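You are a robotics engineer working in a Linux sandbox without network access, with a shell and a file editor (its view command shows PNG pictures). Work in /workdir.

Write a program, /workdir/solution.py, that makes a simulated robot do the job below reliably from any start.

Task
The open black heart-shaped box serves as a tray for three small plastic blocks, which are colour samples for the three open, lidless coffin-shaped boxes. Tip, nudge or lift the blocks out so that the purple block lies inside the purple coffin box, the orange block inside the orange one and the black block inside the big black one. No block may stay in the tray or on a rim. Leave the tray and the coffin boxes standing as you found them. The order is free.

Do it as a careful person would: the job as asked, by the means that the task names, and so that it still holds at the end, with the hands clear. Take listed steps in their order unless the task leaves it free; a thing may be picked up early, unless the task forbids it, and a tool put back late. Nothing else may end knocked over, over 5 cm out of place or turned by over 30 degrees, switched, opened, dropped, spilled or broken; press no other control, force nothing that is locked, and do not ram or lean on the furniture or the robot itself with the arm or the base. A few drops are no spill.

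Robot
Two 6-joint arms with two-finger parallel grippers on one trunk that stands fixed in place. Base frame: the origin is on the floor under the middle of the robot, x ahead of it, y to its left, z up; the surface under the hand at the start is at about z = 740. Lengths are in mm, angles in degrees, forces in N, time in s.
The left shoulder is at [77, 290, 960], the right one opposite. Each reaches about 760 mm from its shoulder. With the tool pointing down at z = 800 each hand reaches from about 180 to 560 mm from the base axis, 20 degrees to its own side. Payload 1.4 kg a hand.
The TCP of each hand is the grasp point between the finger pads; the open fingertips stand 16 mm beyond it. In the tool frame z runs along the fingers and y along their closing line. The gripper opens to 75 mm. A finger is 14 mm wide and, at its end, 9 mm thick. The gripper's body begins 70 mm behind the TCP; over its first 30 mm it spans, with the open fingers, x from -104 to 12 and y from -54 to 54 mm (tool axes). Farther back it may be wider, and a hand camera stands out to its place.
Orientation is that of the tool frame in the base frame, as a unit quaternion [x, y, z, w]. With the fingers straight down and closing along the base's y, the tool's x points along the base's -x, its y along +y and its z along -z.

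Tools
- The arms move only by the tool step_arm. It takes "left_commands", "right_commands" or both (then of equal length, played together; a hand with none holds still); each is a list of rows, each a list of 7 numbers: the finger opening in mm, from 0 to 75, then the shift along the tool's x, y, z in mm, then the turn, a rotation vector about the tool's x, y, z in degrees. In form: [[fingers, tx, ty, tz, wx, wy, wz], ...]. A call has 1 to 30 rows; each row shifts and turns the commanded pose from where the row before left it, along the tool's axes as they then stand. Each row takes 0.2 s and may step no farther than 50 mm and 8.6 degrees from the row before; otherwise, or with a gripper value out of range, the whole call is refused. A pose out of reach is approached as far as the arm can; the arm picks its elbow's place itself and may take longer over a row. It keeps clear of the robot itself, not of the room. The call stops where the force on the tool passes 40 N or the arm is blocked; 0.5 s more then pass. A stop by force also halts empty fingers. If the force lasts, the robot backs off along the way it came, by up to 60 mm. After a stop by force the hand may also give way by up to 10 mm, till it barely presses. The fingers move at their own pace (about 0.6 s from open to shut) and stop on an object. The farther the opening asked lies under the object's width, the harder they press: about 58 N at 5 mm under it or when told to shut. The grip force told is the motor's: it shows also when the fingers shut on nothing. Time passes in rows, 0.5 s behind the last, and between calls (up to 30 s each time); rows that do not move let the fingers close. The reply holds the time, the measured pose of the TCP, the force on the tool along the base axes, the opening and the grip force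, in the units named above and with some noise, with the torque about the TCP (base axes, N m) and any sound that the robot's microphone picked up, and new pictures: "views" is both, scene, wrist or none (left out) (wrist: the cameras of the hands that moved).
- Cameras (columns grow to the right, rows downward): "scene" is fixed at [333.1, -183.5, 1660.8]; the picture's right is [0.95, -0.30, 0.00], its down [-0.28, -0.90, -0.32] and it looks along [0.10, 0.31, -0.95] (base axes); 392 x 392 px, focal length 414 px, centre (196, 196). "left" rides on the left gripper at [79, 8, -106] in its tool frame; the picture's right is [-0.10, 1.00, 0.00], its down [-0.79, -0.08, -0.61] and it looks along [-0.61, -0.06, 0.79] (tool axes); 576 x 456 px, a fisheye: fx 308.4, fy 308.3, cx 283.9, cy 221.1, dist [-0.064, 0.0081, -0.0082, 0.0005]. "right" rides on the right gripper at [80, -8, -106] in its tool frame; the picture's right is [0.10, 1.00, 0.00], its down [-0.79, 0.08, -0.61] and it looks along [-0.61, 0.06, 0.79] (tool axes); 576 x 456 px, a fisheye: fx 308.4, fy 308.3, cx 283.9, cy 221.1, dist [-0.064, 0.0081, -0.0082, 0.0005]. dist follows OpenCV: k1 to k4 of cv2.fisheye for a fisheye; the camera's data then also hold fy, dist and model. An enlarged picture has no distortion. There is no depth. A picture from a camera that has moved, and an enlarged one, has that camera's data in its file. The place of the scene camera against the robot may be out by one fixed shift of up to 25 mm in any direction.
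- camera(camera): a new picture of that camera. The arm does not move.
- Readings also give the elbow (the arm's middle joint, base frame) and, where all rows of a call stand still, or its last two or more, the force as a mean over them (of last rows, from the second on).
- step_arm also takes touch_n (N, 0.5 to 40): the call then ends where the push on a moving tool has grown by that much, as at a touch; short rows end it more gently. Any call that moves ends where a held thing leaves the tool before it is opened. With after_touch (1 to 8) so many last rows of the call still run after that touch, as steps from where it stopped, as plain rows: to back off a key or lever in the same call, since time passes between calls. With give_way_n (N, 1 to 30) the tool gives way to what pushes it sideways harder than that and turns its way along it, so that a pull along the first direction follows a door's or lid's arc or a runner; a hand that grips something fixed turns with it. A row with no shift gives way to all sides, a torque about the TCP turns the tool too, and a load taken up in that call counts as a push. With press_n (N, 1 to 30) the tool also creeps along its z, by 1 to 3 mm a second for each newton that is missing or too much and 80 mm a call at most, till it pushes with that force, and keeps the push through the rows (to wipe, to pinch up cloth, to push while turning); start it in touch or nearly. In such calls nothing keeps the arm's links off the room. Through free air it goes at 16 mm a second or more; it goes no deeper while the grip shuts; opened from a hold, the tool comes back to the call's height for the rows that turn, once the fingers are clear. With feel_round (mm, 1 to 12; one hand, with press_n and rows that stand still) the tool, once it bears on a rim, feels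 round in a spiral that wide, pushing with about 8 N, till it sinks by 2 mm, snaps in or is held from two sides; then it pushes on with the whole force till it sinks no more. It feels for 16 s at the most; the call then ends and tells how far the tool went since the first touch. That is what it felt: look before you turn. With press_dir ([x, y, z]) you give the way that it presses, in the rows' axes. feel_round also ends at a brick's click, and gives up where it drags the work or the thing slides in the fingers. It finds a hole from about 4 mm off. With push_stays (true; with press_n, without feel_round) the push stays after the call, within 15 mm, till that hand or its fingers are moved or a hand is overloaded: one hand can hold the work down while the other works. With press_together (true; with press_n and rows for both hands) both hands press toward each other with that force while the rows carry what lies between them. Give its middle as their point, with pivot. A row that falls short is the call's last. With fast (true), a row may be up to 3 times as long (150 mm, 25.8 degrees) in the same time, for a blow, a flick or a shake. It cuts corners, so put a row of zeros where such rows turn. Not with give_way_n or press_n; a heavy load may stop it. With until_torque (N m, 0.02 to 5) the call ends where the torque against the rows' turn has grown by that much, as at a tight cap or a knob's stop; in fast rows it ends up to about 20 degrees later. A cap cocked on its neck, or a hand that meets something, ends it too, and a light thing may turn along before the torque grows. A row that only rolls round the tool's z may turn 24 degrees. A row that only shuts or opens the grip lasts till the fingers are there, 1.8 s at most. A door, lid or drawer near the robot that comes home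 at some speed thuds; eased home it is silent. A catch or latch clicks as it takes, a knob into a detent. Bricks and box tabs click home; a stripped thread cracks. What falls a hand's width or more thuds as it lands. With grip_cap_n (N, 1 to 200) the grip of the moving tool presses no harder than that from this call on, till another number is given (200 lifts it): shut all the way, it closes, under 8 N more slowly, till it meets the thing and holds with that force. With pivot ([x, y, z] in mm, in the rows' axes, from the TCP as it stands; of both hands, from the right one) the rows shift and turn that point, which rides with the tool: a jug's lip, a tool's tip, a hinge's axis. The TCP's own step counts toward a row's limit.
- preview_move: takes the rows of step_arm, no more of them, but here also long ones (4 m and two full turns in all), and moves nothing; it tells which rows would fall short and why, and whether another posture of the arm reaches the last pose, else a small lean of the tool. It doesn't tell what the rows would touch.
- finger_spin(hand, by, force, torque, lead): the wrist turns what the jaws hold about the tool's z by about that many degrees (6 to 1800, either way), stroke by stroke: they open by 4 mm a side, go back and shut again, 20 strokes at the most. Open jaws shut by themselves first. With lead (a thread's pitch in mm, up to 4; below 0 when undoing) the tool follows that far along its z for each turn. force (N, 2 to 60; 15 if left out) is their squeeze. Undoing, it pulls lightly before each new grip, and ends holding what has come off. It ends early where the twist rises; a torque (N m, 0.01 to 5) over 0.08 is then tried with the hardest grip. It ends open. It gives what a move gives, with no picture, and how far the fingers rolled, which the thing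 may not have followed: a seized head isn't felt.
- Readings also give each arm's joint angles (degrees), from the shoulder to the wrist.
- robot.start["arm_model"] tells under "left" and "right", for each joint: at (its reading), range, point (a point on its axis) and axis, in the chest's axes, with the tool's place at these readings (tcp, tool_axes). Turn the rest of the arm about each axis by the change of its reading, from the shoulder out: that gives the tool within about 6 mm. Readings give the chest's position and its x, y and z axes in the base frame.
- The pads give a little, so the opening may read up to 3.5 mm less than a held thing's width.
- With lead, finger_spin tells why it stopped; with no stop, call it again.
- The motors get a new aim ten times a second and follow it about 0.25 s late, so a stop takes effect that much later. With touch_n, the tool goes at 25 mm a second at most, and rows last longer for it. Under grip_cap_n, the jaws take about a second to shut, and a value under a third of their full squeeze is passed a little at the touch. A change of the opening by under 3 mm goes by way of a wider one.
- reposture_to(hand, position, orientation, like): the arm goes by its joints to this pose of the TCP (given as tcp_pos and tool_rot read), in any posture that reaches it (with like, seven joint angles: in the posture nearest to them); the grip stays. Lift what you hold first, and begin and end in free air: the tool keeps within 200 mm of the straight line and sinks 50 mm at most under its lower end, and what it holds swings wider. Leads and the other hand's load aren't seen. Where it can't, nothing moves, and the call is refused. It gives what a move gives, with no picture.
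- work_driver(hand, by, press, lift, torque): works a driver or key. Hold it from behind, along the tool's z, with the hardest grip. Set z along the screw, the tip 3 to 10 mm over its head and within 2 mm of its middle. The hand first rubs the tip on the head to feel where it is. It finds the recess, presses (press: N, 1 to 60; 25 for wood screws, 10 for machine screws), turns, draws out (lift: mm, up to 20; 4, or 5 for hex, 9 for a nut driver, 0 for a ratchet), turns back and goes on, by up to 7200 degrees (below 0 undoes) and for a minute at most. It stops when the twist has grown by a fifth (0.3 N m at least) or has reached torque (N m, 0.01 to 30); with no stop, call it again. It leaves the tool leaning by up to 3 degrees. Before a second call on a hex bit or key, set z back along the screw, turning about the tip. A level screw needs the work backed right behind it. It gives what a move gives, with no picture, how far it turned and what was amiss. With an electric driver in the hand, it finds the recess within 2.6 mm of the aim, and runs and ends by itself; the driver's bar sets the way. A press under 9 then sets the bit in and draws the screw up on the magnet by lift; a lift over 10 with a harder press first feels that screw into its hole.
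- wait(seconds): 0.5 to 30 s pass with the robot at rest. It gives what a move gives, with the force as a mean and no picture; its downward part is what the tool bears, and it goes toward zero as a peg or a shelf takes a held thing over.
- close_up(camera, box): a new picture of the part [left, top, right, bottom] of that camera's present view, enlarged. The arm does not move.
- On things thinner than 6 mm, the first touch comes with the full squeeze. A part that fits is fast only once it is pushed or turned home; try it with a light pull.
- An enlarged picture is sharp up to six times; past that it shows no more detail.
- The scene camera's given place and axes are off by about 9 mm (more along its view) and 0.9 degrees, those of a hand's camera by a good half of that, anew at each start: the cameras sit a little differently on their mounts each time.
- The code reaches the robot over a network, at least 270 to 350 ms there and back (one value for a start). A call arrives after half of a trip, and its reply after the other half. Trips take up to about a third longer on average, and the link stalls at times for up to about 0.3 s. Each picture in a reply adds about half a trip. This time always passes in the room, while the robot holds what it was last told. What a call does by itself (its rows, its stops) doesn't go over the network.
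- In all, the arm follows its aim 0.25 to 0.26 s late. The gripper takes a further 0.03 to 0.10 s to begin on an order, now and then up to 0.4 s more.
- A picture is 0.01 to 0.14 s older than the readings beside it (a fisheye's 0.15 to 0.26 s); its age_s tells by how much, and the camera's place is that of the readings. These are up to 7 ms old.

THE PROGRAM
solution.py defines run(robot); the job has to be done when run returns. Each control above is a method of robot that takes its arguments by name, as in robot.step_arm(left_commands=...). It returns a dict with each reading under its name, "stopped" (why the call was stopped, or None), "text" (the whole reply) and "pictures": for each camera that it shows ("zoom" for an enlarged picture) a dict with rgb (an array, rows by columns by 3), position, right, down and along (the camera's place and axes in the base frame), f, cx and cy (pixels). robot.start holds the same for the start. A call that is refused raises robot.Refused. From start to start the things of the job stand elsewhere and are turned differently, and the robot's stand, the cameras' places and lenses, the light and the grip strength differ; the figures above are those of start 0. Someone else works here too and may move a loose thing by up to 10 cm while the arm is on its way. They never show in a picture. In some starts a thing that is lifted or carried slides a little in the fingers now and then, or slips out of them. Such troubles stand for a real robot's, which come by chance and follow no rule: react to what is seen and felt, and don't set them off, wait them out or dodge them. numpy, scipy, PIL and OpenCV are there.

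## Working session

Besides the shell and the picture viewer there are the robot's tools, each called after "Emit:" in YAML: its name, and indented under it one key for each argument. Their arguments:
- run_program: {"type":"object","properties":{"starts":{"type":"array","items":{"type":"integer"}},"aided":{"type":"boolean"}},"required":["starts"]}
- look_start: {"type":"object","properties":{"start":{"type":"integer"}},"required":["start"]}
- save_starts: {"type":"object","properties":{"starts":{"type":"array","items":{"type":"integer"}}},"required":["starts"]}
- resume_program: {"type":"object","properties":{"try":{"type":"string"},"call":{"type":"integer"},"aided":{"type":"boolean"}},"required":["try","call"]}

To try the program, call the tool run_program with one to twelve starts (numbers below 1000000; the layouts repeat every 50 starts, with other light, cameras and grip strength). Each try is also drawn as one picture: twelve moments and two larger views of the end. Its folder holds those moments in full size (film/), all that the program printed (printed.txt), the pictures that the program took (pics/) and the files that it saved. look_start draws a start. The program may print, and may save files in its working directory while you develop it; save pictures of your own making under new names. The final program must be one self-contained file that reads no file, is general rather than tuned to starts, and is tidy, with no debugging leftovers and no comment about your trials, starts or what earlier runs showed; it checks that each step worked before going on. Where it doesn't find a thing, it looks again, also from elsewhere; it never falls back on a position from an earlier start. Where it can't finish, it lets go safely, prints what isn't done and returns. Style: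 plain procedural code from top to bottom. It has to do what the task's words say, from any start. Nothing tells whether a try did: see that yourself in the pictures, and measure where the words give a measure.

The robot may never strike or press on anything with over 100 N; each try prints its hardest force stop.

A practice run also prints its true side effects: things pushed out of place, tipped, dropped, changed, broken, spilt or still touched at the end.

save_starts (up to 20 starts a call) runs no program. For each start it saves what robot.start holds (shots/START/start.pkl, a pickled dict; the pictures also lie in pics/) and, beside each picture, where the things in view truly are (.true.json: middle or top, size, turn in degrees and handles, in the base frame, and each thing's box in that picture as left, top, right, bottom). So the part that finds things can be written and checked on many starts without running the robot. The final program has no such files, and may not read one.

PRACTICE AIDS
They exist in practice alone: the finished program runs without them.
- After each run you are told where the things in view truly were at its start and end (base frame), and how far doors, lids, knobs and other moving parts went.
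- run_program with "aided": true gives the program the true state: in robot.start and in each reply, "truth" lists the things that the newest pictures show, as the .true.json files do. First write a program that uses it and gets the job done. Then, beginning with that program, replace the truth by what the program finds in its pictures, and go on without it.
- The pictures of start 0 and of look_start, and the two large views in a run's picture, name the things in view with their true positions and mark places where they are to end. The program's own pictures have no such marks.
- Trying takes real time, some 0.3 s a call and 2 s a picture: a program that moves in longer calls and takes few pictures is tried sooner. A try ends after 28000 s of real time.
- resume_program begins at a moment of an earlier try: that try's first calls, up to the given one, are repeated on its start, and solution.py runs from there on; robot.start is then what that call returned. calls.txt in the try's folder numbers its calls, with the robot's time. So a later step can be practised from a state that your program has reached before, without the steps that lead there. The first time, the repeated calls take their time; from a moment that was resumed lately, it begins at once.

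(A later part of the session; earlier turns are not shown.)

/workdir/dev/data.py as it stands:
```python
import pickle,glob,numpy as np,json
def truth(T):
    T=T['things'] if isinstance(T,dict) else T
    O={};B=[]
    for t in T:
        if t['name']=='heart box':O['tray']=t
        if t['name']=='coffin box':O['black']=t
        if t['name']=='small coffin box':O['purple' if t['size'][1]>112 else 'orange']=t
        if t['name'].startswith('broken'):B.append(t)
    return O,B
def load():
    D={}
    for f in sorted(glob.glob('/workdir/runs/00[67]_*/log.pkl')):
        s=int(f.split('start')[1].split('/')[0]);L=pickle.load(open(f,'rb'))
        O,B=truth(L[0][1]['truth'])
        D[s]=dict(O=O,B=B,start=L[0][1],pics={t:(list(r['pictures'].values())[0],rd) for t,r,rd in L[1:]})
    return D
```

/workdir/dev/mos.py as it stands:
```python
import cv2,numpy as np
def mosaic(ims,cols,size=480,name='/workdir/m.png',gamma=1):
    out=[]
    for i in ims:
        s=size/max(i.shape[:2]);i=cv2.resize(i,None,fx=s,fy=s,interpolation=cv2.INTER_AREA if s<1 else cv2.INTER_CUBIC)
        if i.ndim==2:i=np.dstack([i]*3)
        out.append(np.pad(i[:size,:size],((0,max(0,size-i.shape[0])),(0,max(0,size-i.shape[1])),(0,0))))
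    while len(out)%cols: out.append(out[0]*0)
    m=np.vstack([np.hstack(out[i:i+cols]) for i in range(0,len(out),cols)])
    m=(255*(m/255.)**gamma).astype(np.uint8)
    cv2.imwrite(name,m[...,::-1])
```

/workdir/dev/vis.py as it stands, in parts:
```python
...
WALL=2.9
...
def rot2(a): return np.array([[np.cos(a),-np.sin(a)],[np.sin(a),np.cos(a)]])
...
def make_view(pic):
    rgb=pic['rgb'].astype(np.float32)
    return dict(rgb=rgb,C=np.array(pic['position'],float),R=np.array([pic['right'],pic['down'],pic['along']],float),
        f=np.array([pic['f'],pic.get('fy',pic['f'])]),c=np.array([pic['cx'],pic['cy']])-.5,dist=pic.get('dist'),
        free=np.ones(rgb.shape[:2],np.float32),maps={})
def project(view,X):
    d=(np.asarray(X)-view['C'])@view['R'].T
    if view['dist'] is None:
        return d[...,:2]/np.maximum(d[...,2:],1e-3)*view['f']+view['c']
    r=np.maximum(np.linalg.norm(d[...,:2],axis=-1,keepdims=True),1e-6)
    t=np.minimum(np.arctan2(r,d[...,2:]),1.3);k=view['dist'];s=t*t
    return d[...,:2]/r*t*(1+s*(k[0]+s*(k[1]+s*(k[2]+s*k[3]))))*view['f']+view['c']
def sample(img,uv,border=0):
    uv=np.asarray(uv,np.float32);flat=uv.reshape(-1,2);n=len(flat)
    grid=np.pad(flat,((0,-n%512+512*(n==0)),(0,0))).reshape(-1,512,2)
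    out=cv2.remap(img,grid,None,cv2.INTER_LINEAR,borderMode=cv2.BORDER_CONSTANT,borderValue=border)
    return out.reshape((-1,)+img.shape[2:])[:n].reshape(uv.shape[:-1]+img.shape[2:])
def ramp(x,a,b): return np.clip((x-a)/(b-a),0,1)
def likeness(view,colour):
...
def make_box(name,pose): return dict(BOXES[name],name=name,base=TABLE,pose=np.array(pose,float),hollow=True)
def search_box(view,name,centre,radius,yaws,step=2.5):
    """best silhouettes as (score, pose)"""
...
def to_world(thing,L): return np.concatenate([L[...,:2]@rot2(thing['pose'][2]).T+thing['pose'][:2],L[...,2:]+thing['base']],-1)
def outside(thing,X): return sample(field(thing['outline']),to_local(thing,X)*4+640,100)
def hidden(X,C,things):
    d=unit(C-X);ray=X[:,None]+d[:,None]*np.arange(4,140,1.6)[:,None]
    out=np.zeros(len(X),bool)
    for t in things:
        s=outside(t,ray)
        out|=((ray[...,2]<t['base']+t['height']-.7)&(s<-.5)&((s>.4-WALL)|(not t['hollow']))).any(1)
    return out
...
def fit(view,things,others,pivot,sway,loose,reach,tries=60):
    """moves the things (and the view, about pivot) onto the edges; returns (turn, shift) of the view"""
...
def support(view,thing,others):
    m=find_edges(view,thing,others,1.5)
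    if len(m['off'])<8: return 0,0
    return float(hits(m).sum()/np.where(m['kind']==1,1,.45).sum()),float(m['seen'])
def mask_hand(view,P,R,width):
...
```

View /workdir/m.png

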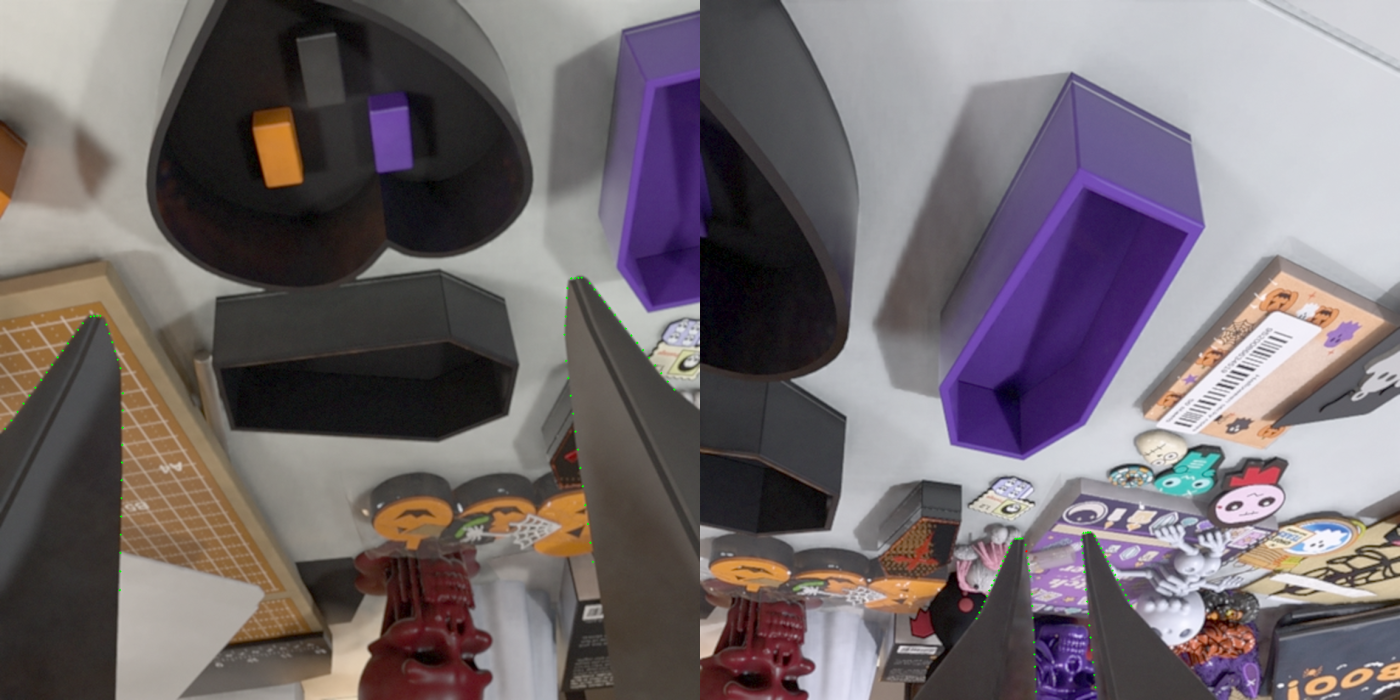

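```bash
cd /workdir/dev; sed -i 's/^TIP=.*/TIP=np.array([0,2.7,8.4,12.7,37.2,.6,0,16])/' vis.py; cat >> vis.py <<'E'
LIES=[(25.6,12.7,10),(25.6,9.7,13),(12.7,9.7,26)]
def make_block(colour,lie,base,pose):
    a,b,h=lie
    return dict(name=colour+' block',colour=colour,outline=np.array([[-a,-b],[a,-b],[a,b],[-a,b]])/2,height=h,base=base,pose=np.array(pose,float),hollow=False,size=lie)
def tint(view,colour):
    if colour!='black': return likeness(view,colour)
    return ramp(likeness(view,'black'),.1,.4)*(1-likeness(view,'orange'))*(1-likeness(view,'purple'))
def search_block(view,colour,base,centre,radius,others,holder=None):
    step=.6;ax=np.arange(-radius-16,radius+16,step);found=[]
    for lie in LIES:
        X=np.stack(np.broadcast_arrays(centre[0]+ax[None],centre[1]+ax[:,None],base+lie[2]),-1)
        uv=project(view,X);img=cv2.GaussianBlur(sample(view['rgb'],uv),(0,0),1)
        seen=cv2.erode(np.float32(sample(view['free'],uv)>.9),np.ones((5,5)))
        like=sample(tint(view,colour),uv)*seen
        gx,gy=(cv2.Sobel(img,cv2.CV_32F,*d,scale=.25)/(img.mean(2,keepdims=True)+25) for d in((1,0),(0,1)))
        allowed=np.ones(seen.shape,bool) if holder is None else outside(holder,X)<-WALL-lie[1]/2+1.5
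        for yaw in np.radians(np.arange(0,180,7.5)):
            u,v=rot2(yaw).T;sides=[]
            for along,across,length,half in((u,v,lie[0],lie[1]/2),(v,u,lie[1],lie[0]/2)):
                line=np.zeros((49,49),np.float32);end=along*(length/2-1.2)/step
                cv2.line(line,np.int32((24-end)*16),np.int32((24+end)*16),1,shift=4)
                rel=np.linalg.norm(gx*np.float32(across[0])+gy*np.float32(across[1]),axis=2);skew=np.linalg.norm(gx*np.float32(along[0])+gy*np.float32(along[1]),axis=2)
                power=cv2.dilate(cv2.filter2D(seen*rel**2/(rel**2+3*skew**2+.06**2),-1,line/line.sum()),np.ones((2,2)),anchor=(0,0))
                sides+=[cv2.warpAffine(power,np.float32([[1,0,s*half*across[0]/step+.5],[0,1,s*half*across[1]/step+.5]]),power.shape[::-1]) for s in(-1,1)]
            face=np.zeros((49,49),np.float32)
            cv2.fillPoly(face,[np.int32((make_block(colour,lie,0,[0,0,0])['outline']*.8@rot2(yaw).T/step+24)*16)],1,shift=4)
            score=(sum(sides)+np.minimum.reduce(sides))/5*ramp(cv2.filter2D(like,-1,face/face.sum()),.2,.6)*allowed
            for _ in range(2):
                i,j=np.unravel_index(score.argmax(),score.shape)
                found.append((score[i,j]*(1 if lie[2]<20 else .8),lie,[X[i,j,0],X[i,j,1],yaw]));cv2.circle(score,(int(j),int(i)),12,0,-1)
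    found.sort(key=lambda f:-f[0]);tried=[]
    for score,lie,pose in found:
        if score<.15 or len(tried)==8: break
        if any(b['size']==lie and np.linalg.norm(b['pose'][:2]-pose[:2])<3 and abs(np.cos(b['pose'][2]-pose[2]))>.95 for b in tried): continue
        block=make_block(colour,lie,base,pose)
        fit(dict(view),[block],others,view['C'],(.001,.001),(3,8),3,20)
        block['score']=judge_block(view,block,others);block['coarse']=score;tried.append(block)
    return sorted(tried,key=lambda b:-b['score'])
def judge_block(view,block,others):
    a,b,h=block['size']
    X=to_world(block,np.array([(x*(a/2-1.8),y*(b/2-1.8),h) for x in np.linspace(-1,1,9) for y in np.linspace(-1,1,5)]))
    uv=project(view,X);shown=(sample(view['free'],uv)>.9)&~hidden(X,view['C'],others)
    if shown.mean()<.3: return 0
    grey=sample(cv2.GaussianBlur(view['rgb'],(0,0),1),uv[shown]).mean(1)
    backed,seen=support(view,block,others)
    return float(backed*ramp(seen,.15,.6)*ramp(sample(tint(view,block['colour']),uv[shown]).mean(),.3,.7)*ramp(grey.std()/(grey.mean()+25),.3,.08))
E
cat > t5.py <<'E'
from vis import *
from data import *
from mos import *
np.set_printoptions(precision=1,suppress=True,linewidth=170)
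D=load();ims=[]
def pose(rd): return np.array(rd['left_tcp_pos']),Rot.from_quat(rd['left_tool_rot']).as_matrix()
for s,d in D.items():
    BT={}
    t=d['O']['tray'];B=sorted(d['B'],key=lambda b:(np.array(b['centre'][:2])-t['centre'][:2])@rot2(np.radians(t['yaw']))[:,0])
    BT=dict(zip(['purple','black','orange'],B))
    for tag,main in[('hover','tray'),('low','tray'),('scene_tray','tray'),('scene_black','black'),('scene_purple','purple'),('over_orange','orange')]:
        T={k:make_box(k,[*t['centre'][:2],np.radians(t['yaw'])]) for k,t in d['O'].items()};A=list(T.values())
        pic,rd=d['pics'][tag];v=make_view(pic);P,R=pose(rd);t0=time.time()
        if tag.startswith('scene'):
            p=search_box(v,main,T[main]['pose'][:2],55,[T[main]['pose'][2]])[0][1];v['C'][:2]+=T[main]['pose'][:2]-p[:2]
            fit(v,[T[main]],A,np.r_[T[main]['pose'][:2],740],(.5,15),(.01,1),14);z=v
        else:
            mask_hand(v,P,R,rd['left_gripper_width'])
            E,dd=fit(v,A,A,P,(3,12),(.5,.5),20,200);P=P+dd
            z=make_view(d['pics'][tag+'_z'][0]);z['C'],z['R']=v['C'].copy(),v['R'].copy();mask_hand(z,P,E@R,rd['left_gripper_width'])
            fit(z,A,A,P,(.5,2),(.5,.5),3,10)
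        o='%d %-12s %.2f'%(s,tag,support(z,T[main],A)[0]);t1=time.time();bl=[]
        for c in(BT if main=='tray' else [main]):
            f=search_block(z,c,743,T[main]['pose'][:2],55,A,T[main])
            if not f: o+=' none';continue
            b=f[0];bl.append(b);far=[g['score'] for g in f if np.linalg.norm(g['pose'][:2]-b['pose'][:2])>8];oth=[g['score'] for g in f if g['size']!=b['size']]
            o+=' | %s h%d %.2f (%.2f %.2f)'%(c[:2],b['height'],b['score'],max(far+[0]),max(oth+[0]))
            if main=='tray':o+=' %s %.0f'%(b['pose'][:2]-BT[c]['centre'][:2],(np.degrees(b['pose'][2])-BT[c]['yaw']+90)%180-90)
        print(o,'%.1f %.1f'%(t1-t0,time.time()-t1))
E
OMP_NUM_THREADS=1 python3 t5.py
```

```text
27 hover        0.22 | pu h10 0.74 (0.34 0.46) [ 9.  -3.2] -0 | bl h10 0.44 (0.34 0.30) [ 8.  -4.1] -0 | or h10 0.56 (0.16 0.34) [ 8.7 -4.7] 1 1.3 13.1
27 low          0.91 | pu h10 0.85 (0.48 0.49) [-0.1  0.1] 0 | bl h10 0.51 (0.30 0.34) [ 0.1 -0.1] -0 | or h26 0.34 (0.25 0.25) [-24.6   6.2] 2 0.9 13.2
27 scene_tray   0.78 | pu h10 0.86 (0.05 0.61) [-0.1 -0.3] -0 | bl h10 0.60 (0.49 0.49) [ 0.2 -0.6] 1 | or h10 0.85 (0.32 0.65) [-0.3 -0.3] 1 0.2 12.6
27 scene_black  0.87 | bl h10 0.60 (0.55 0.54) 0.2 4.1
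27 scene_purple 0.95 | pu h13 0.29 (0.12 0.23) 0.2 3.8
27 over_orange  0.27 | or h10 0.28 (0.17 0.27) 0.9 4.0
0 hover        0.86 | pu h10 0.81 (0.62 0.62) [-0.1  0.9] 0 | bl h10 0.57 (0.36 0.38) [-0.9  1. ] -0 | or h10 0.91 (0.35 0.51) [-0.2  0.4] -0 1.1 11.9
0 low          0.88 | pu h10 0.87 (0.42 0.48) [0.6 0.1] 0 | bl h10 0.56 (0.37 0.37) [-0.7  0.7] -0 | or h10 0.63 (0.32 0.35) [ 0.1 -0.1] 1 1.1 12.0
0 scene_tray   0.81 | pu h10 0.93 (0.05 0.60) [ 0.2 -0.1] -0 | bl h10 0.58 (0.43 0.43) [0.1 0.1] -1 | or h10 0.87 (0.38 0.84) [-0.6 -0. ] -0 0.1 12.7
0 scene_black  0.84 | bl h10 0.29 (0.25 0.21) 0.2 4.3
0 scene_purple 0.97 | pu h10 0.30 (0.26 0.26) 0.1 4.4
0 over_orange  0.98 | or h13 0.17 (0.03 0.10) 1.1 3.9
14 hover        0.92 | pu h10 0.78 (0.37 0.47) [-0.4 -0.4] 1 | bl h10 0.52 (0.38 0.31) [-0.9 -0.5] 0 | or h10 0.87 (0.38 0.50) [-0.5  0.3] -0 0.9 12.6
14 low          0.95 | pu h10 0.78 (0.39 0.40) [ 0.6 -1.3] 1 | bl h10 0.60 (0.32 0.35) [-0.8 -0.5] 0 | or h10 0.66 (0.39 0.45) [ 0.2 -0.4] 0 0.9 12.0
14 scene_tray   0.90 | pu h10 0.81 (0.36 0.53) [ 0.2 -0.6] 1 | bl h10 0.50 (0.38 0.38) [-0.5 -1. ] -0 | or h10 0.93 (0.00 0.58) [ 0.2 -0.3] 1 0.2 12.9
14 scene_black  0.99 | bl h13 0.19 (0.19 0.19) 0.2 4.4
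14 scene_purple 1.04 | pu h13 0.28 (0.00 0.27) 0.1 4.0
14 over_orange  1.02 | or h10 0.27 (0.16 0.16) 0.8 4.0
33 hover        0.14 | pu h26 0.27 (0.12 0.12) [-7.6 10.1] -80 | bl h10 0.28 (0.26 0.23) [ 17.1 -14.1] -0 | or h26 0.18 (0.02 0.02) [-5.3 13.6] 86 1.0 13.6
33 low          0.90 | pu h10 0.87 (0.45 0.54) [-0.6 -0.1] 1 | bl h10 0.48 (0.37 0.32) [-1.2 -0.1] -0 | or h10 0.77 (0.34 0.42) [-0.5  0.3] 0 1.1 14.7
33 scene_tray   0.88 | pu h10 0.93 (0.33 0.79) [ 0.1 -0.4] 1 | bl h10 0.54 (0.35 0.51) [-0.8 -0.5] 1 | or h10 0.81 (0.60 0.81) [-0.1  0. ] 1 0.2 13.6
33 scene_black  0.85 | bl h10 0.42 (0.41 0.39) 0.2 4.5
33 scene_purple 0.94 | pu h10 0.26 (0.26 0.22) 0.1 4.5
33 over_orange  0.99 | or h13 0.47 (0.18 0.40) 1.0 4.6
5 hover        0.86 | pu h10 0.76 (0.33 0.46) [ 0.  -0.5] 1 | bl h10 0.46 (0.36 0.32) [-0.9 -0.4] -1 | or h10 0.92 (0.34 0.53) [ 0.  -0.1] 0 1.1 14.8
5 low          0.87 | pu h10 0.79 (0.34 0.49) [ 0.3 -0.7] 0 | bl h10 0.52 (0.42 0.32) [-0.8 -0.3] -0 | or h26 0.18 (0.04 0.03) [-14.5  23.5] 89 0.9 13.5
5 scene_tray   0.85 | pu h10 0.82 (0.56 0.59) [ 0.3 -0.9] -1 | bl h10 0.63 (0.55 0.55) [-0.  -0.7] -0 | or h10 0.86 (0.58 0.80) [-0.3 -0.2] -0 0.2 14.1
5 scene_black  0.92 | bl h10 0.30 (0.20 0.17) 0.2 4.9
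5 scene_purple 1.02 | pu h10 0.11 (0.04 0.08) 0.1 4.1
5 over_orange  0.96 | or h13 0.41 (0.28 0.33) 1.0 4.7
8 hover        0.87 | pu h10 0.87 (0.42 0.49) [-0.4 -0.1] 0 | bl h10 0.48 (0.37 0.32) [-1.2 -0.2] -1 | or h10 0.92 (0.35 0.52) [-0.4  0.3] -0 1.0 13.8
8 low          0.87 | pu h10 0.87 (0.34 0.47) [ 0.4 -1.1] 0 | bl h10 0.56 (0.39 0.39) [-0.8 -0.5] 0 | or h10 0.72 (0.29 0.45) [ 0.1 -0.4] 0 1.0 13.7
8 scene_tray   0.81 | pu h10 0.85 (0.42 0.68) [-0.  -0.5] -0 | bl h10 0.60 (0.41 0.46) [-0.1 -0.8] 0 | or h10 1.00 (0.49 0.79) [-0.2 -0. ] -0 0.2 14.2
8 scene_black  0.88 | bl h10 0.46 (0.29 0.45) 0.1 4.6
8 scene_purple 1.02 | pu h13 0.45 (0.44 0.44) 0.1 4.6
8 over_orange  0.97 | or h13 0.28 (0.19 0.19) 0.9 4.5
```

```bash
cd /workdir; ls; ls dev runs; wc -l dev/*.py; cat dev/kin.py
```

```text
dev
m.png
m_left.png
m_right.png
pics
runs
shots
solution.py
start0
tab.py
dev:
ba.py
baf.py
data.py
e1.py
e2.py
kin.py
mk0.py
mos.py
r1.py
r2.py
r3.py
shapes0.pkl
shapes1.pkl
t1.py
t2.py
t3.py
t4.py
t5.py
vis.py

runs:
002_start1
004_start1
006_start27
007_start0
007_start14
007_start33
007_start5
007_start8
   43 dev/ba.py
   30 dev/baf.py
   17 dev/data.py
   36 dev/e1.py
   55 dev/e2.py
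   28 dev/kin.py
   17 dev/mk0.py
   11 dev/mos.py
   10 dev/r1.py
   22 dev/r2.py
   19 dev/r3.py
   13 dev/t1.py
   23 dev/t2.py
   14 dev/t3.py
   13 dev/t4.py
   29 dev/t5.py
  254 dev/vis.py
  634 total
import numpy as np, cv2, pickle, json, time
from scipy.spatial.transform import Rotation as Rot
from scipy.optimize import least_squares
JOINTS=[0,1,3,4,5,6]
def rot(v): return cv2.Rodrigues(np.asarray(v,float))[0]
def rotvec(R): return Rot.from_matrix(R).as_rotvec()
def fk(m,q,chest=np.array([0,0,960.])):
    R=np.eye(3);t=np.zeros(3);ax=[];pt=[]
    for j in JOINTS:
        a=np.array(m['axis'][j]);a=a/np.linalg.norm(a);p=np.array(m['point'][j])
        ax.append(R@a);pt.append(R@p+t+chest)
        Rj=rot(a*np.radians(q[j]-m['at'][j]))
        t=t+R@(p-Rj@p);R=R@Rj
    return R@np.array(m['tcp'])+t+chest,R@np.array(m['tool_axes']).T,np.array(ax),np.array(pt)
def ik(m,p,R,q0=None,margin=3):
    q=np.array(m['at'] if q0 is None else q0,float)
    lo=np.array(m['range'])[JOINTS,0]+margin;hi=np.array(m['range'])[JOINTS,1]-margin
    for i in range(60):
        P,Q,ax,pt=fk(m,q)
        e=np.r_[p-P,200*rotvec(R@Q.T)]
        if np.linalg.norm(e)<0.05:break
        J=np.vstack([np.cross(ax,P-pt).T,200*ax.T])
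        d=np.degrees(np.linalg.solve(J.T@J+100*np.eye(6),J.T@e))
        q[JOINTS]=np.clip(q[JOINTS]+d*min(1,15/np.abs(d).max()),lo,hi)
    return q,np.linalg.norm(e)
def tool(yaw,pitch=0,roll=0):
    """yaw: heading that the camera looks along; pitch>0: tips lean that way"""
    return rot([0,0,np.radians(yaw)])@rot([0,-np.radians(pitch),0])@rot([np.radians(roll),0,0])@np.diag([-1.,1,-1])
```

```bash
cd /workdir; cat dev/vis.py
```

```text
from kin import *
from scipy import ndimage
TABLE=740.
_M=pickle.load(open('/workdir/dev/shapes1.pkl' if __import__('os').path.exists('/workdir/dev/shapes1.pkl') else '/workdir/dev/shapes0.pkl','rb'))
BOXES={k:dict(outline=_M[k],height=h,colour=c) for k,h,c in[('tray',42,'black'),('black',38,'black'),('purple',30.7,'purple'),('orange',30.4,'orange')]}
WALL=2.9
FLOOR=3.
def rot2(a): return np.array([[np.cos(a),-np.sin(a)],[np.sin(a),np.cos(a)]])
def unit(v): return v/np.maximum(np.linalg.norm(v,axis=-1,keepdims=True),1e-9)
def make_view(pic):
    rgb=pic['rgb'].astype(np.float32)
    return dict(rgb=rgb,C=np.array(pic['position'],float),R=np.array([pic['right'],pic['down'],pic['along']],float),
        f=np.array([pic['f'],pic.get('fy',pic['f'])]),c=np.array([pic['cx'],pic['cy']])-.5,dist=pic.get('dist'),
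        free=np.ones(rgb.shape[:2],np.float32),maps={})
def project(view,X):
    d=(np.asarray(X)-view['C'])@view['R'].T
    if view['dist'] is None:
        return d[...,:2]/np.maximum(d[...,2:],1e-3)*view['f']+view['c']
    r=np.maximum(np.linalg.norm(d[...,:2],axis=-1,keepdims=True),1e-6)
    t=np.minimum(np.arctan2(r,d[...,2:]),1.3);k=view['dist'];s=t*t
    return d[...,:2]/r*t*(1+s*(k[0]+s*(k[1]+s*(k[2]+s*k[3]))))*view['f']+view['c']
def sample(img,uv,border=0):
    uv=np.asarray(uv,np.float32);flat=uv.reshape(-1,2);n=len(flat)
    grid=np.pad(flat,((0,-n%512+512*(n==0)),(0,0))).reshape(-1,512,2)
    out=cv2.remap(img,grid,None,cv2.INTER_LINEAR,borderMode=cv2.BORDER_CONSTANT,borderValue=border)
    return out.reshape((-1,)+img.shape[2:])[:n].reshape(uv.shape[:-1]+img.shape[2:])
def ramp(x,a,b): return np.clip((x-a)/(b-a),0,1)
def likeness(view,colour):
    if colour not in view['maps']:
        rgb=cv2.GaussianBlur(view['rgb'],(0,0),.7)
        grey=rgb.min(2);top=rgb[grey>=np.percentile(grey,92)].mean(0)
        white=view.get('white',top/top.mean())
        r,g,b=np.moveaxis(rgb/white+4,2,0)
        if colour=='orange': m=ramp((r-b)/r,.3,.55)*ramp(g/r,.85,.7)*ramp(g-b,-.02*r,.1*r)*ramp(r,25,50)
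        elif colour=='purple': m=ramp((b-g)/b,.15,.35)*ramp(r/b,1.1,.9)*ramp(r-g,-.1*b,.03*b)*ramp(b,12,25)
        else: m=ramp(np.maximum(np.maximum(r,g),b)/max(top.mean(),120),.7,.15)
        view['maps'][colour]=m.astype(np.float32)
    return view['maps'][colour]
def corners(thing,z):
    xy=thing['outline']@rot2(thing['pose'][2]).T+thing['pose'][:2]
    return np.column_stack([xy,np.full(len(xy),z)])
def make_box(name,pose): return dict(BOXES[name],name=name,base=TABLE,pose=np.array(pose,float),hollow=True)
def search_box(view,name,centre,radius,yaws,step=2.5):
    """best silhouettes as (score, pose)"""
    shape=BOXES[name];mid=TABLE+shape['height']/2;C=view['C']
    like=likeness(view,shape['colour'])*view['free']
    tile=min(radius,.14*np.linalg.norm(C-[*centre,mid]))
    n=int(np.ceil(radius/tile-1e-6));offs=(2*np.arange(n)-n+1)*tile
    found=[]
    for spot in (np.array(centre)+[dx,dy] for dx in offs for dy in offs):
        slant=np.linalg.norm(spot-C[:2])/max(C[2]-mid,1)
        if slant>4 or C[2]-mid<shape['height']: continue
        k=int((85+30*slant)/step);m=int(tile/step)+1
        ax=np.arange(-k-m,k+m+1)*step
        uv=project(view,np.stack(np.broadcast_arrays(spot[0]+ax[None],spot[1]+ax[:,None],mid),-1))
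        flat,seen=sample(like,uv),sample(view['free'],uv)
        if flat[k:-k,k:-k].max()<.5: continue
        best=[]
        for yaw in yaws:
            box=make_box(name,[*spot,yaw]);mask=np.zeros((2*k+1,2*k+1),np.uint8)
            for z in np.linspace(TABLE,TABLE+shape['height'],5):
                X=corners(box,z);xy=C[:2]+(X[:,:2]-C[:2])*(C[2]-mid)/(C[2]-z)
                cv2.fillPoly(mask,[np.int32(((xy-spot)/step+k)*16)],1,shift=4)
            din=cv2.distanceTransform(mask,cv2.DIST_L2,3)*step;dout=cv2.distanceTransform(1-mask,cv2.DIST_L2,3)*step
            parts=[]
            for w in (np.float32(mask*np.where(din<9,1,.3)),np.float32((dout>step)&(dout<9+step))):
                w/=w.sum();cover=cv2.matchTemplate(seen,w,cv2.TM_CCORR)
                parts.append((cv2.matchTemplate(flat,w,cv2.TM_CCORR)/np.maximum(cover,.05),cover))
            score=(parts[0][0]-parts[1][0])*ramp(np.minimum(parts[0][1],parts[1][1]),.25,.65)
            i,j=np.unravel_index(score.argmax(),score.shape)
            best.append((float(score[i,j]),np.array([spot[0]+(j-m)*step,spot[1]+(i-m)*step,yaw])))
        found+=best
    found.sort(key=lambda f:-f[0]);out=[]
    for s,p in found:
        if all(np.linalg.norm(p[:2]-q[:2])>25 or np.cos(p[2]-q[2])<.8 for _,q in out): out.append((s,p))
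        if len(out)==6:break
    return out

# ---- edges
FINGER=[(16,-6,4),(0,-20,9),(-20,-38,17),(-40,-62,28),(-55,-100,38),(-70,-104,40)]   # z, back x, thickness
_fields={}
def field(outline):
    key=outline.tobytes()
    if key not in _fields:
        mask=np.zeros((1281,1281),np.uint8);cv2.fillPoly(mask,[np.int32((outline*4+640)*16)],1,shift=4)
        d=cv2.distanceTransform(1-mask,cv2.DIST_L2,0)-cv2.distanceTransform(mask,cv2.DIST_L2,0)
        _fields[key]=d/4
    return _fields[key]
def to_local(thing,xy): return (np.asarray(xy)[...,:2]-thing['pose'][:2])@rot2(thing['pose'][2])
def to_world(thing,L): return np.concatenate([L[...,:2]@rot2(thing['pose'][2]).T+thing['pose'][:2],L[...,2:]+thing['base']],-1)
def outside(thing,X): return sample(field(thing['outline']),to_local(thing,X)*4+640,100)
def hidden(X,C,things):
    d=unit(C-X);ray=X[:,None]+d[:,None]*np.arange(4,140,1.6)[:,None]
    out=np.zeros(len(X),bool)
    for t in things:
        s=outside(t,ray)
        out|=((ray[...,2]<t['base']+t['height']-.7)&(s<-.5)&((s>.4-WALL)|(not t['hollow']))).any(1)
    return out
def edge_points(thing,C,spacing):
    """rows: local point, tangent, inward direction, kind (1 outline, 0 crease, -1 inner rim)"""
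    P=thing['outline'];h=thing['height'];c=to_local(thing,C)
    E=np.roll(P,-1,0)-P;T=unit(E);N=T[:,::-1]*[1,-1];front=((c-P)*N).sum(1)>0
    rows=[]
    for i in range(len(P)):
        size=np.linalg.norm(E[i]);n=max(1,round(size/spacing))
        for a in (np.arange(n)+.5)/n:
            p=P[i]+E[i]*(a if size<12 else (1.5+a*(size-3))/size)
            rows.append([*p,h,*T[i],0,*-N[i],0,not front[i]])
            if front[i]: rows.append([*p,0,*T[i],0,*-N[i],0,1])
            if thing['hollow']: rows.append([*(p-N[i]*WALL),h,*T[i],0,*N[i],0,-1])
        turn=T[i-1,0]*T[i,1]-T[i-1,1]*T[i,0]
        if turn>0 and (front[i]!=front[i-1] or (front[i] and turn>.35)):
            n=max(2,round(h/spacing))
            rows+=[[*P[i],h*(a+.5)/n,0,0,1,*-unit(N[i]+N[i-1]),0,front[i]!=front[i-1]] for a in range(n)]
    return np.array(rows,float)
def find_edges(view,thing,others,reach):
    rows=thing['rows'] if 'rows' in thing else edge_points(thing,view['C'],5 if thing['hollow'] else 2.2)
    X=to_world(thing,rows[:,:3]);uv=project(view,X)
    tang=project(view,to_world(thing,rows[:,:3]+rows[:,3:6]))-uv
    inward=project(view,to_world(thing,rows[:,:3]+rows[:,6:9]))-uv
    scale=float(np.median(np.linalg.norm(tang,axis=1)));tang=unit(tang);nrm=tang[:,::-1]*[1,-1]
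    depth=(nrm*inward).sum(1);nrm*=-np.sign(depth)[:,None]
    use=(rows[:,9]>=0)|(np.abs(depth)*WALL>3)
    shown=(sample(view['free'],uv)>.9)&~hidden(X,view['C'],others)
    seen=shown[use].mean();ok=use&shown
    rows,X,uv,tang,nrm=rows[ok],X[ok],uv[ok],tang[ok],nrm[ok]
    k=int(min(reach*scale,60))+6;t=np.arange(-k,k+1.)
    side=np.array([-1,-.5,0,.5,1])*max(1.5,scale*(2 if thing['hollow'] else 1))
    pts=uv[:,None,None]+nrm[:,None,None]*t[:,None,None]+tang[:,None,None]*side[:,None]
    prof=ndimage.gaussian_filter1d(sample(view['rgb'],pts).mean(2),.8,axis=1)
    like=sample(likeness(view,thing['colour']),pts).mean(2)
    jump=np.linalg.norm(prof[:,2:]-prof[:,:-2],axis=2)
    a,b,c=jump[:,1:-3],jump[:,2:-2],jump[:,3:-1]
    rel=b/(prof[:,3:-3].mean(2)+25);power=rel**2/(rel**2+.1**2)*((b>=a)&(b>c))
    at=t[3:-3]+np.clip(.5*(a-c)/np.minimum(a-2*b+c,-1e-6),-1,1)
    fall=ramp(like[:,1:-5]-like[:,5:-1],0,.4)
    merit=power*np.where(rows[:,9:]==1,.6+.4*fall,.6)
    j=np.argsort(-merit,axis=1)[:,:6]
    G=np.stack([((project(view,X+.1*e)-uv)*nrm).sum(1)/.1 for e in np.eye(3)],1)
    return dict(X=X,G=G,index=np.flatnonzero(ok),local=rows[:,:3],kind=rows[:,9],off=np.take_along_axis(at,j,1),merit=np.take_along_axis(merit,j,1),
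                scale=scale,fine=max(.8,.45*scale),seen=seen)
def fit(view,things,others,pivot,sway,loose,reach,tries=60):
    """moves the things (and the view, about pivot) onto the edges; returns (turn, shift) of the view"""
    n=6+3*len(things);x=np.zeros(n);C0,R0=view['C'].copy(),view['R'].copy();P0=[t['pose'].copy() for t in things]
    spread=np.r_[[np.radians(sway[0])]*3,[sway[1]]*3,[loose[0],loose[0],np.radians(loose[1])]*len(things)]
    rng=np.random.default_rng(0)
    for span,count in((reach,tries),(reach/2.5,tries//3),(1.5,1)):
        marks=[find_edges(view,t,others,span) for t in things];Js=[]
        for k,(t,m) in enumerate(zip(things,marks)):
            J=np.zeros((len(m['X']),n));J[:,:3]=-np.cross(m['X']-pivot-x[3:6],m['G']);J[:,3:6]=-m['G']
            J[:,6+3*k:8+3*k]=m['G'][:,:2];J[:,8+3*k]=np.cross(m['X']-[*t['pose'][:2],0],m['G'])[:,2]
            Js.append(J*spread)
        J=np.vstack(Js)
        if len(J)<10: break
        off,merit=(np.vstack([m[key] for m in marks]) for key in('off','merit'))
        scale,fine=(np.concatenate([np.full(len(m['X']),m[key]) for m in marks]) for key in('scale','fine'))
        JJ=(J[:,:,None]*J[:,None,:]).reshape(len(J),-1);Jmm=J/scale[:,None]
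        cov=np.linalg.inv(np.eye(n)+Jmm.T@Jmm/len(J)/(span/4)**2)
        Y=rng.multivariate_normal(np.zeros(n),cov,max(count,1));Y[0]=0
        for blur in np.geomspace(max(span/3.5,.5),.4,7):
            s=np.maximum(blur*scale,fine)
            pull=merit*np.exp(-.5*((off-(Y@J.T)[...,None])/s[:,None])**2)
            j=pull.argmax(2);w=pull.max(2)/s**2
            H=(w@JJ).reshape(-1,n,n)+np.eye(n)
            Y=np.linalg.solve(H,((w*off[np.arange(len(J)),j])@J-x/spread)[...,None])[...,0]
        pull=merit*np.exp(-.5*((off-(Y@J.T)[...,None])/(1.3*fine[:,None]))**2)
        x=x+spread*Y[np.argmax(pull.max(2).sum(1)-.5*((Y+x/spread)**2).sum(1))];E=rot(x[:3])
        view['C']=pivot+E@(C0-pivot)+x[3:6];view['R']=R0@E.T
        for k,t in enumerate(things): t['pose']=P0[k]+x[6+3*k:9+3*k]
    return rot(x[:3]),x[3:6]
def hits(m): return (m['merit']*np.exp(-.5*(m['off']/(1.3*m['fine']))**2)).max(1)
def support(view,thing,others):
    m=find_edges(view,thing,others,1.5)
    if len(m['off'])<8: return 0,0
    return float(hits(m).sum()/np.where(m['kind']==1,1,.45).sum()),float(m['seen'])
def mask_hand(view,P,R,width):
    mask=np.zeros(view['free'].shape,np.uint8)
    parts=[[(x,y,z) for x in(-104,14) for y in np.linspace(-70,70,7) for z in(-66,-104)]]
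    for s in(-1,1):
        for lo,hi in zip(FINGER,FINGER[1:]):
            parts.append([(x,s*(width/2+y),z) for z,back,thick in(lo,hi) for x in(back,7) for y in(0,thick)])
    for part in parts:
        uv=project(view,np.array(part,float)@R.T+P)
        cv2.fillConvexPoly(mask,cv2.convexHull(np.int32(np.clip(uv,-5000,5000))),1)
    k=2*int(view['f'][0]*.03)+1
    view['free']*=1-cv2.dilate(mask,cv2.getStructuringElement(cv2.MORPH_ELLIPSE,(k,k)))
    if view['dist'] is not None:
        v,u=np.indices(mask.shape);view['free']*=np.hypot(u-view['c'][0],v-view['c'][1])<.99*view['f'][0]
def draw(view,things,others,scale=1):
    im=np.uint8(255*(view['rgb']/255)**.6*(.6+.4*view['free'][...,None]));im=cv2.resize(im,None,fx=scale,fy=scale,interpolation=cv2.INTER_CUBIC)
    for t in things:
        m=find_edges(view,t,others,1.5)
        for p,w in zip(project(view,m['X']),hits(m)):
            cv2.circle(im,tuple(np.int32(((p+.5)*scale-.5)*8)),12,(0,255,0) if w>.25 else (255,0,0),-1,shift=3)
    return im

TIP=np.array([0,2.7,8.4,12.7,37.2,.6,0,16])
def finger_edges(width,p=None):
    g,t0,t1,a,b,g2,cx,z=TIP if p is None else p
    rows=[]
    for s in(-1,1):
        A,B,C,D,E=(np.array([x,s*(width/2+y),zz]) for x,y,zz in[(6,g,z),(6,t0,z),(6+cx,t1,-14),(6-a,g,z),(6-b,g2,-14)])
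        for u,v,n,inward in[(A,B,4,(0,0,-1)),(B,C,16,(0,-s,0)),(A,D,6,(0,s,0)),(D,E,12,(0,s,0))]:
            rows+=[[*(u+(v-u)*(i+1)/(n+1)),*unit(v-u),*inward,1] for i in range(n)]
    return dict(rows=np.array(rows),pose=np.zeros(3),base=0,hollow=False,colour='black')
def in_tool(view,P,R):
    view['C']=(view['C']-P)@R;view['R']=view['R']@R
    return view
LIES=[(25.6,12.7,10),(25.6,9.7,13),(12.7,9.7,26)]
def make_block(colour,lie,base,pose):
    a,b,h=lie
    return dict(name=colour+' block',colour=colour,outline=np.array([[-a,-b],[a,-b],[a,b],[-a,b]])/2,height=h,base=base,pose=np.array(pose,float),hollow=False,size=lie)
def tint(view,colour):
    if colour!='black': return likeness(view,colour)
    return ramp(likeness(view,'black'),.1,.4)*(1-likeness(view,'orange'))*(1-likeness(view,'purple'))
def search_block(view,colour,base,centre,radius,others,holder=None):
    step=.6;ax=np.arange(-radius-16,radius+16,step);found=[]
    for lie in LIES:
        X=np.stack(np.broadcast_arrays(centre[0]+ax[None],centre[1]+ax[:,None],base+lie[2]),-1)
        uv=project(view,X);img=cv2.GaussianBlur(sample(view['rgb'],uv),(0,0),1)
        seen=cv2.erode(np.float32(sample(view['free'],uv)>.9),np.ones((5,5)))
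        like=sample(tint(view,colour),uv)*seen
        gx,gy=(cv2.Sobel(img,cv2.CV_32F,*d,scale=.25)/(img.mean(2,keepdims=True)+25) for d in((1,0),(0,1)))
        allowed=np.ones(seen.shape,bool) if holder is None else outside(holder,X)<-WALL-lie[1]/2+1.5
        for yaw in np.radians(np.arange(0,180,7.5)):
            u,v=rot2(yaw).T;sides=[]
            for along,across,length,half in((u,v,lie[0],lie[1]/2),(v,u,lie[1],lie[0]/2)):
                line=np.zeros((49,49),np.float32);end=along*(length/2-1.2)/step
                cv2.line(line,np.int32((24-end)*16),np.int32((24+end)*16),1,shift=4)
                rel=np.linalg.norm(gx*np.float32(across[0])+gy*np.float32(across[1]),axis=2);skew=np.linalg.norm(gx*np.float32(along[0])+gy*np.float32(along[1]),axis=2)
                power=cv2.dilate(cv2.filter2D(seen*rel**2/(rel**2+3*skew**2+.06**2),-1,line/line.sum()),np.ones((2,2)),anchor=(0,0))
                sides+=[cv2.warpAffine(power,np.float32([[1,0,s*half*across[0]/step+.5],[0,1,s*half*across[1]/step+.5]]),power.shape[::-1]) for s in(-1,1)]
            face=np.zeros((49,49),np.float32)
            cv2.fillPoly(face,[np.int32((make_block(colour,lie,0,[0,0,0])['outline']*.8@rot2(yaw).T/step+24)*16)],1,shift=4)
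            score=(sum(sides)+np.minimum.reduce(sides))/5*ramp(cv2.filter2D(like,-1,face/face.sum()),.2,.6)*allowed
            for _ in range(2):
                i,j=np.unravel_index(score.argmax(),score.shape)
                found.append((score[i,j]*(1 if lie[2]<20 else .8),lie,[X[i,j,0],X[i,j,1],yaw]));cv2.circle(score,(int(j),int(i)),12,0,-1)
    found.sort(key=lambda f:-f[0]);tried=[]
    for score,lie,pose in found:
        if score<.15 or len(tried)==8: break
        if any(b['size']==lie and np.linalg.norm(b['pose'][:2]-pose[:2])<3 and abs(np.cos(b['pose'][2]-pose[2]))>.95 for b in tried): continue
        block=make_block(colour,lie,base,pose)
        fit(dict(view),[block],others,view['C'],(.001,.001),(3,8),3,20)
        block['score']=judge_block(view,block,others);block['coarse']=score;tried.append(block)
    return sorted(tried,key=lambda b:-b['score'])
def judge_block(view,block,others):
    a,b,h=block['size']
    X=to_world(block,np.array([(x*(a/2-1.8),y*(b/2-1.8),h) for x in np.linspace(-1,1,9) for y in np.linspace(-1,1,5)]))
    uv=project(view,X);shown=(sample(view['free'],uv)>.9)&~hidden(X,view['C'],others)
    if shown.mean()<.3: return 0
    grey=sample(cv2.GaussianBlur(view['rgb'],(0,0),1),uv[shown]).mean(1)
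    backed,seen=support(view,block,others)
    return float(backed*ramp(seen,.15,.6)*ramp(sample(tint(view,block['colour']),uv[shown]).mean(),.3,.7)*ramp(grey.std()/(grey.mean()+25),.3,.08))
```

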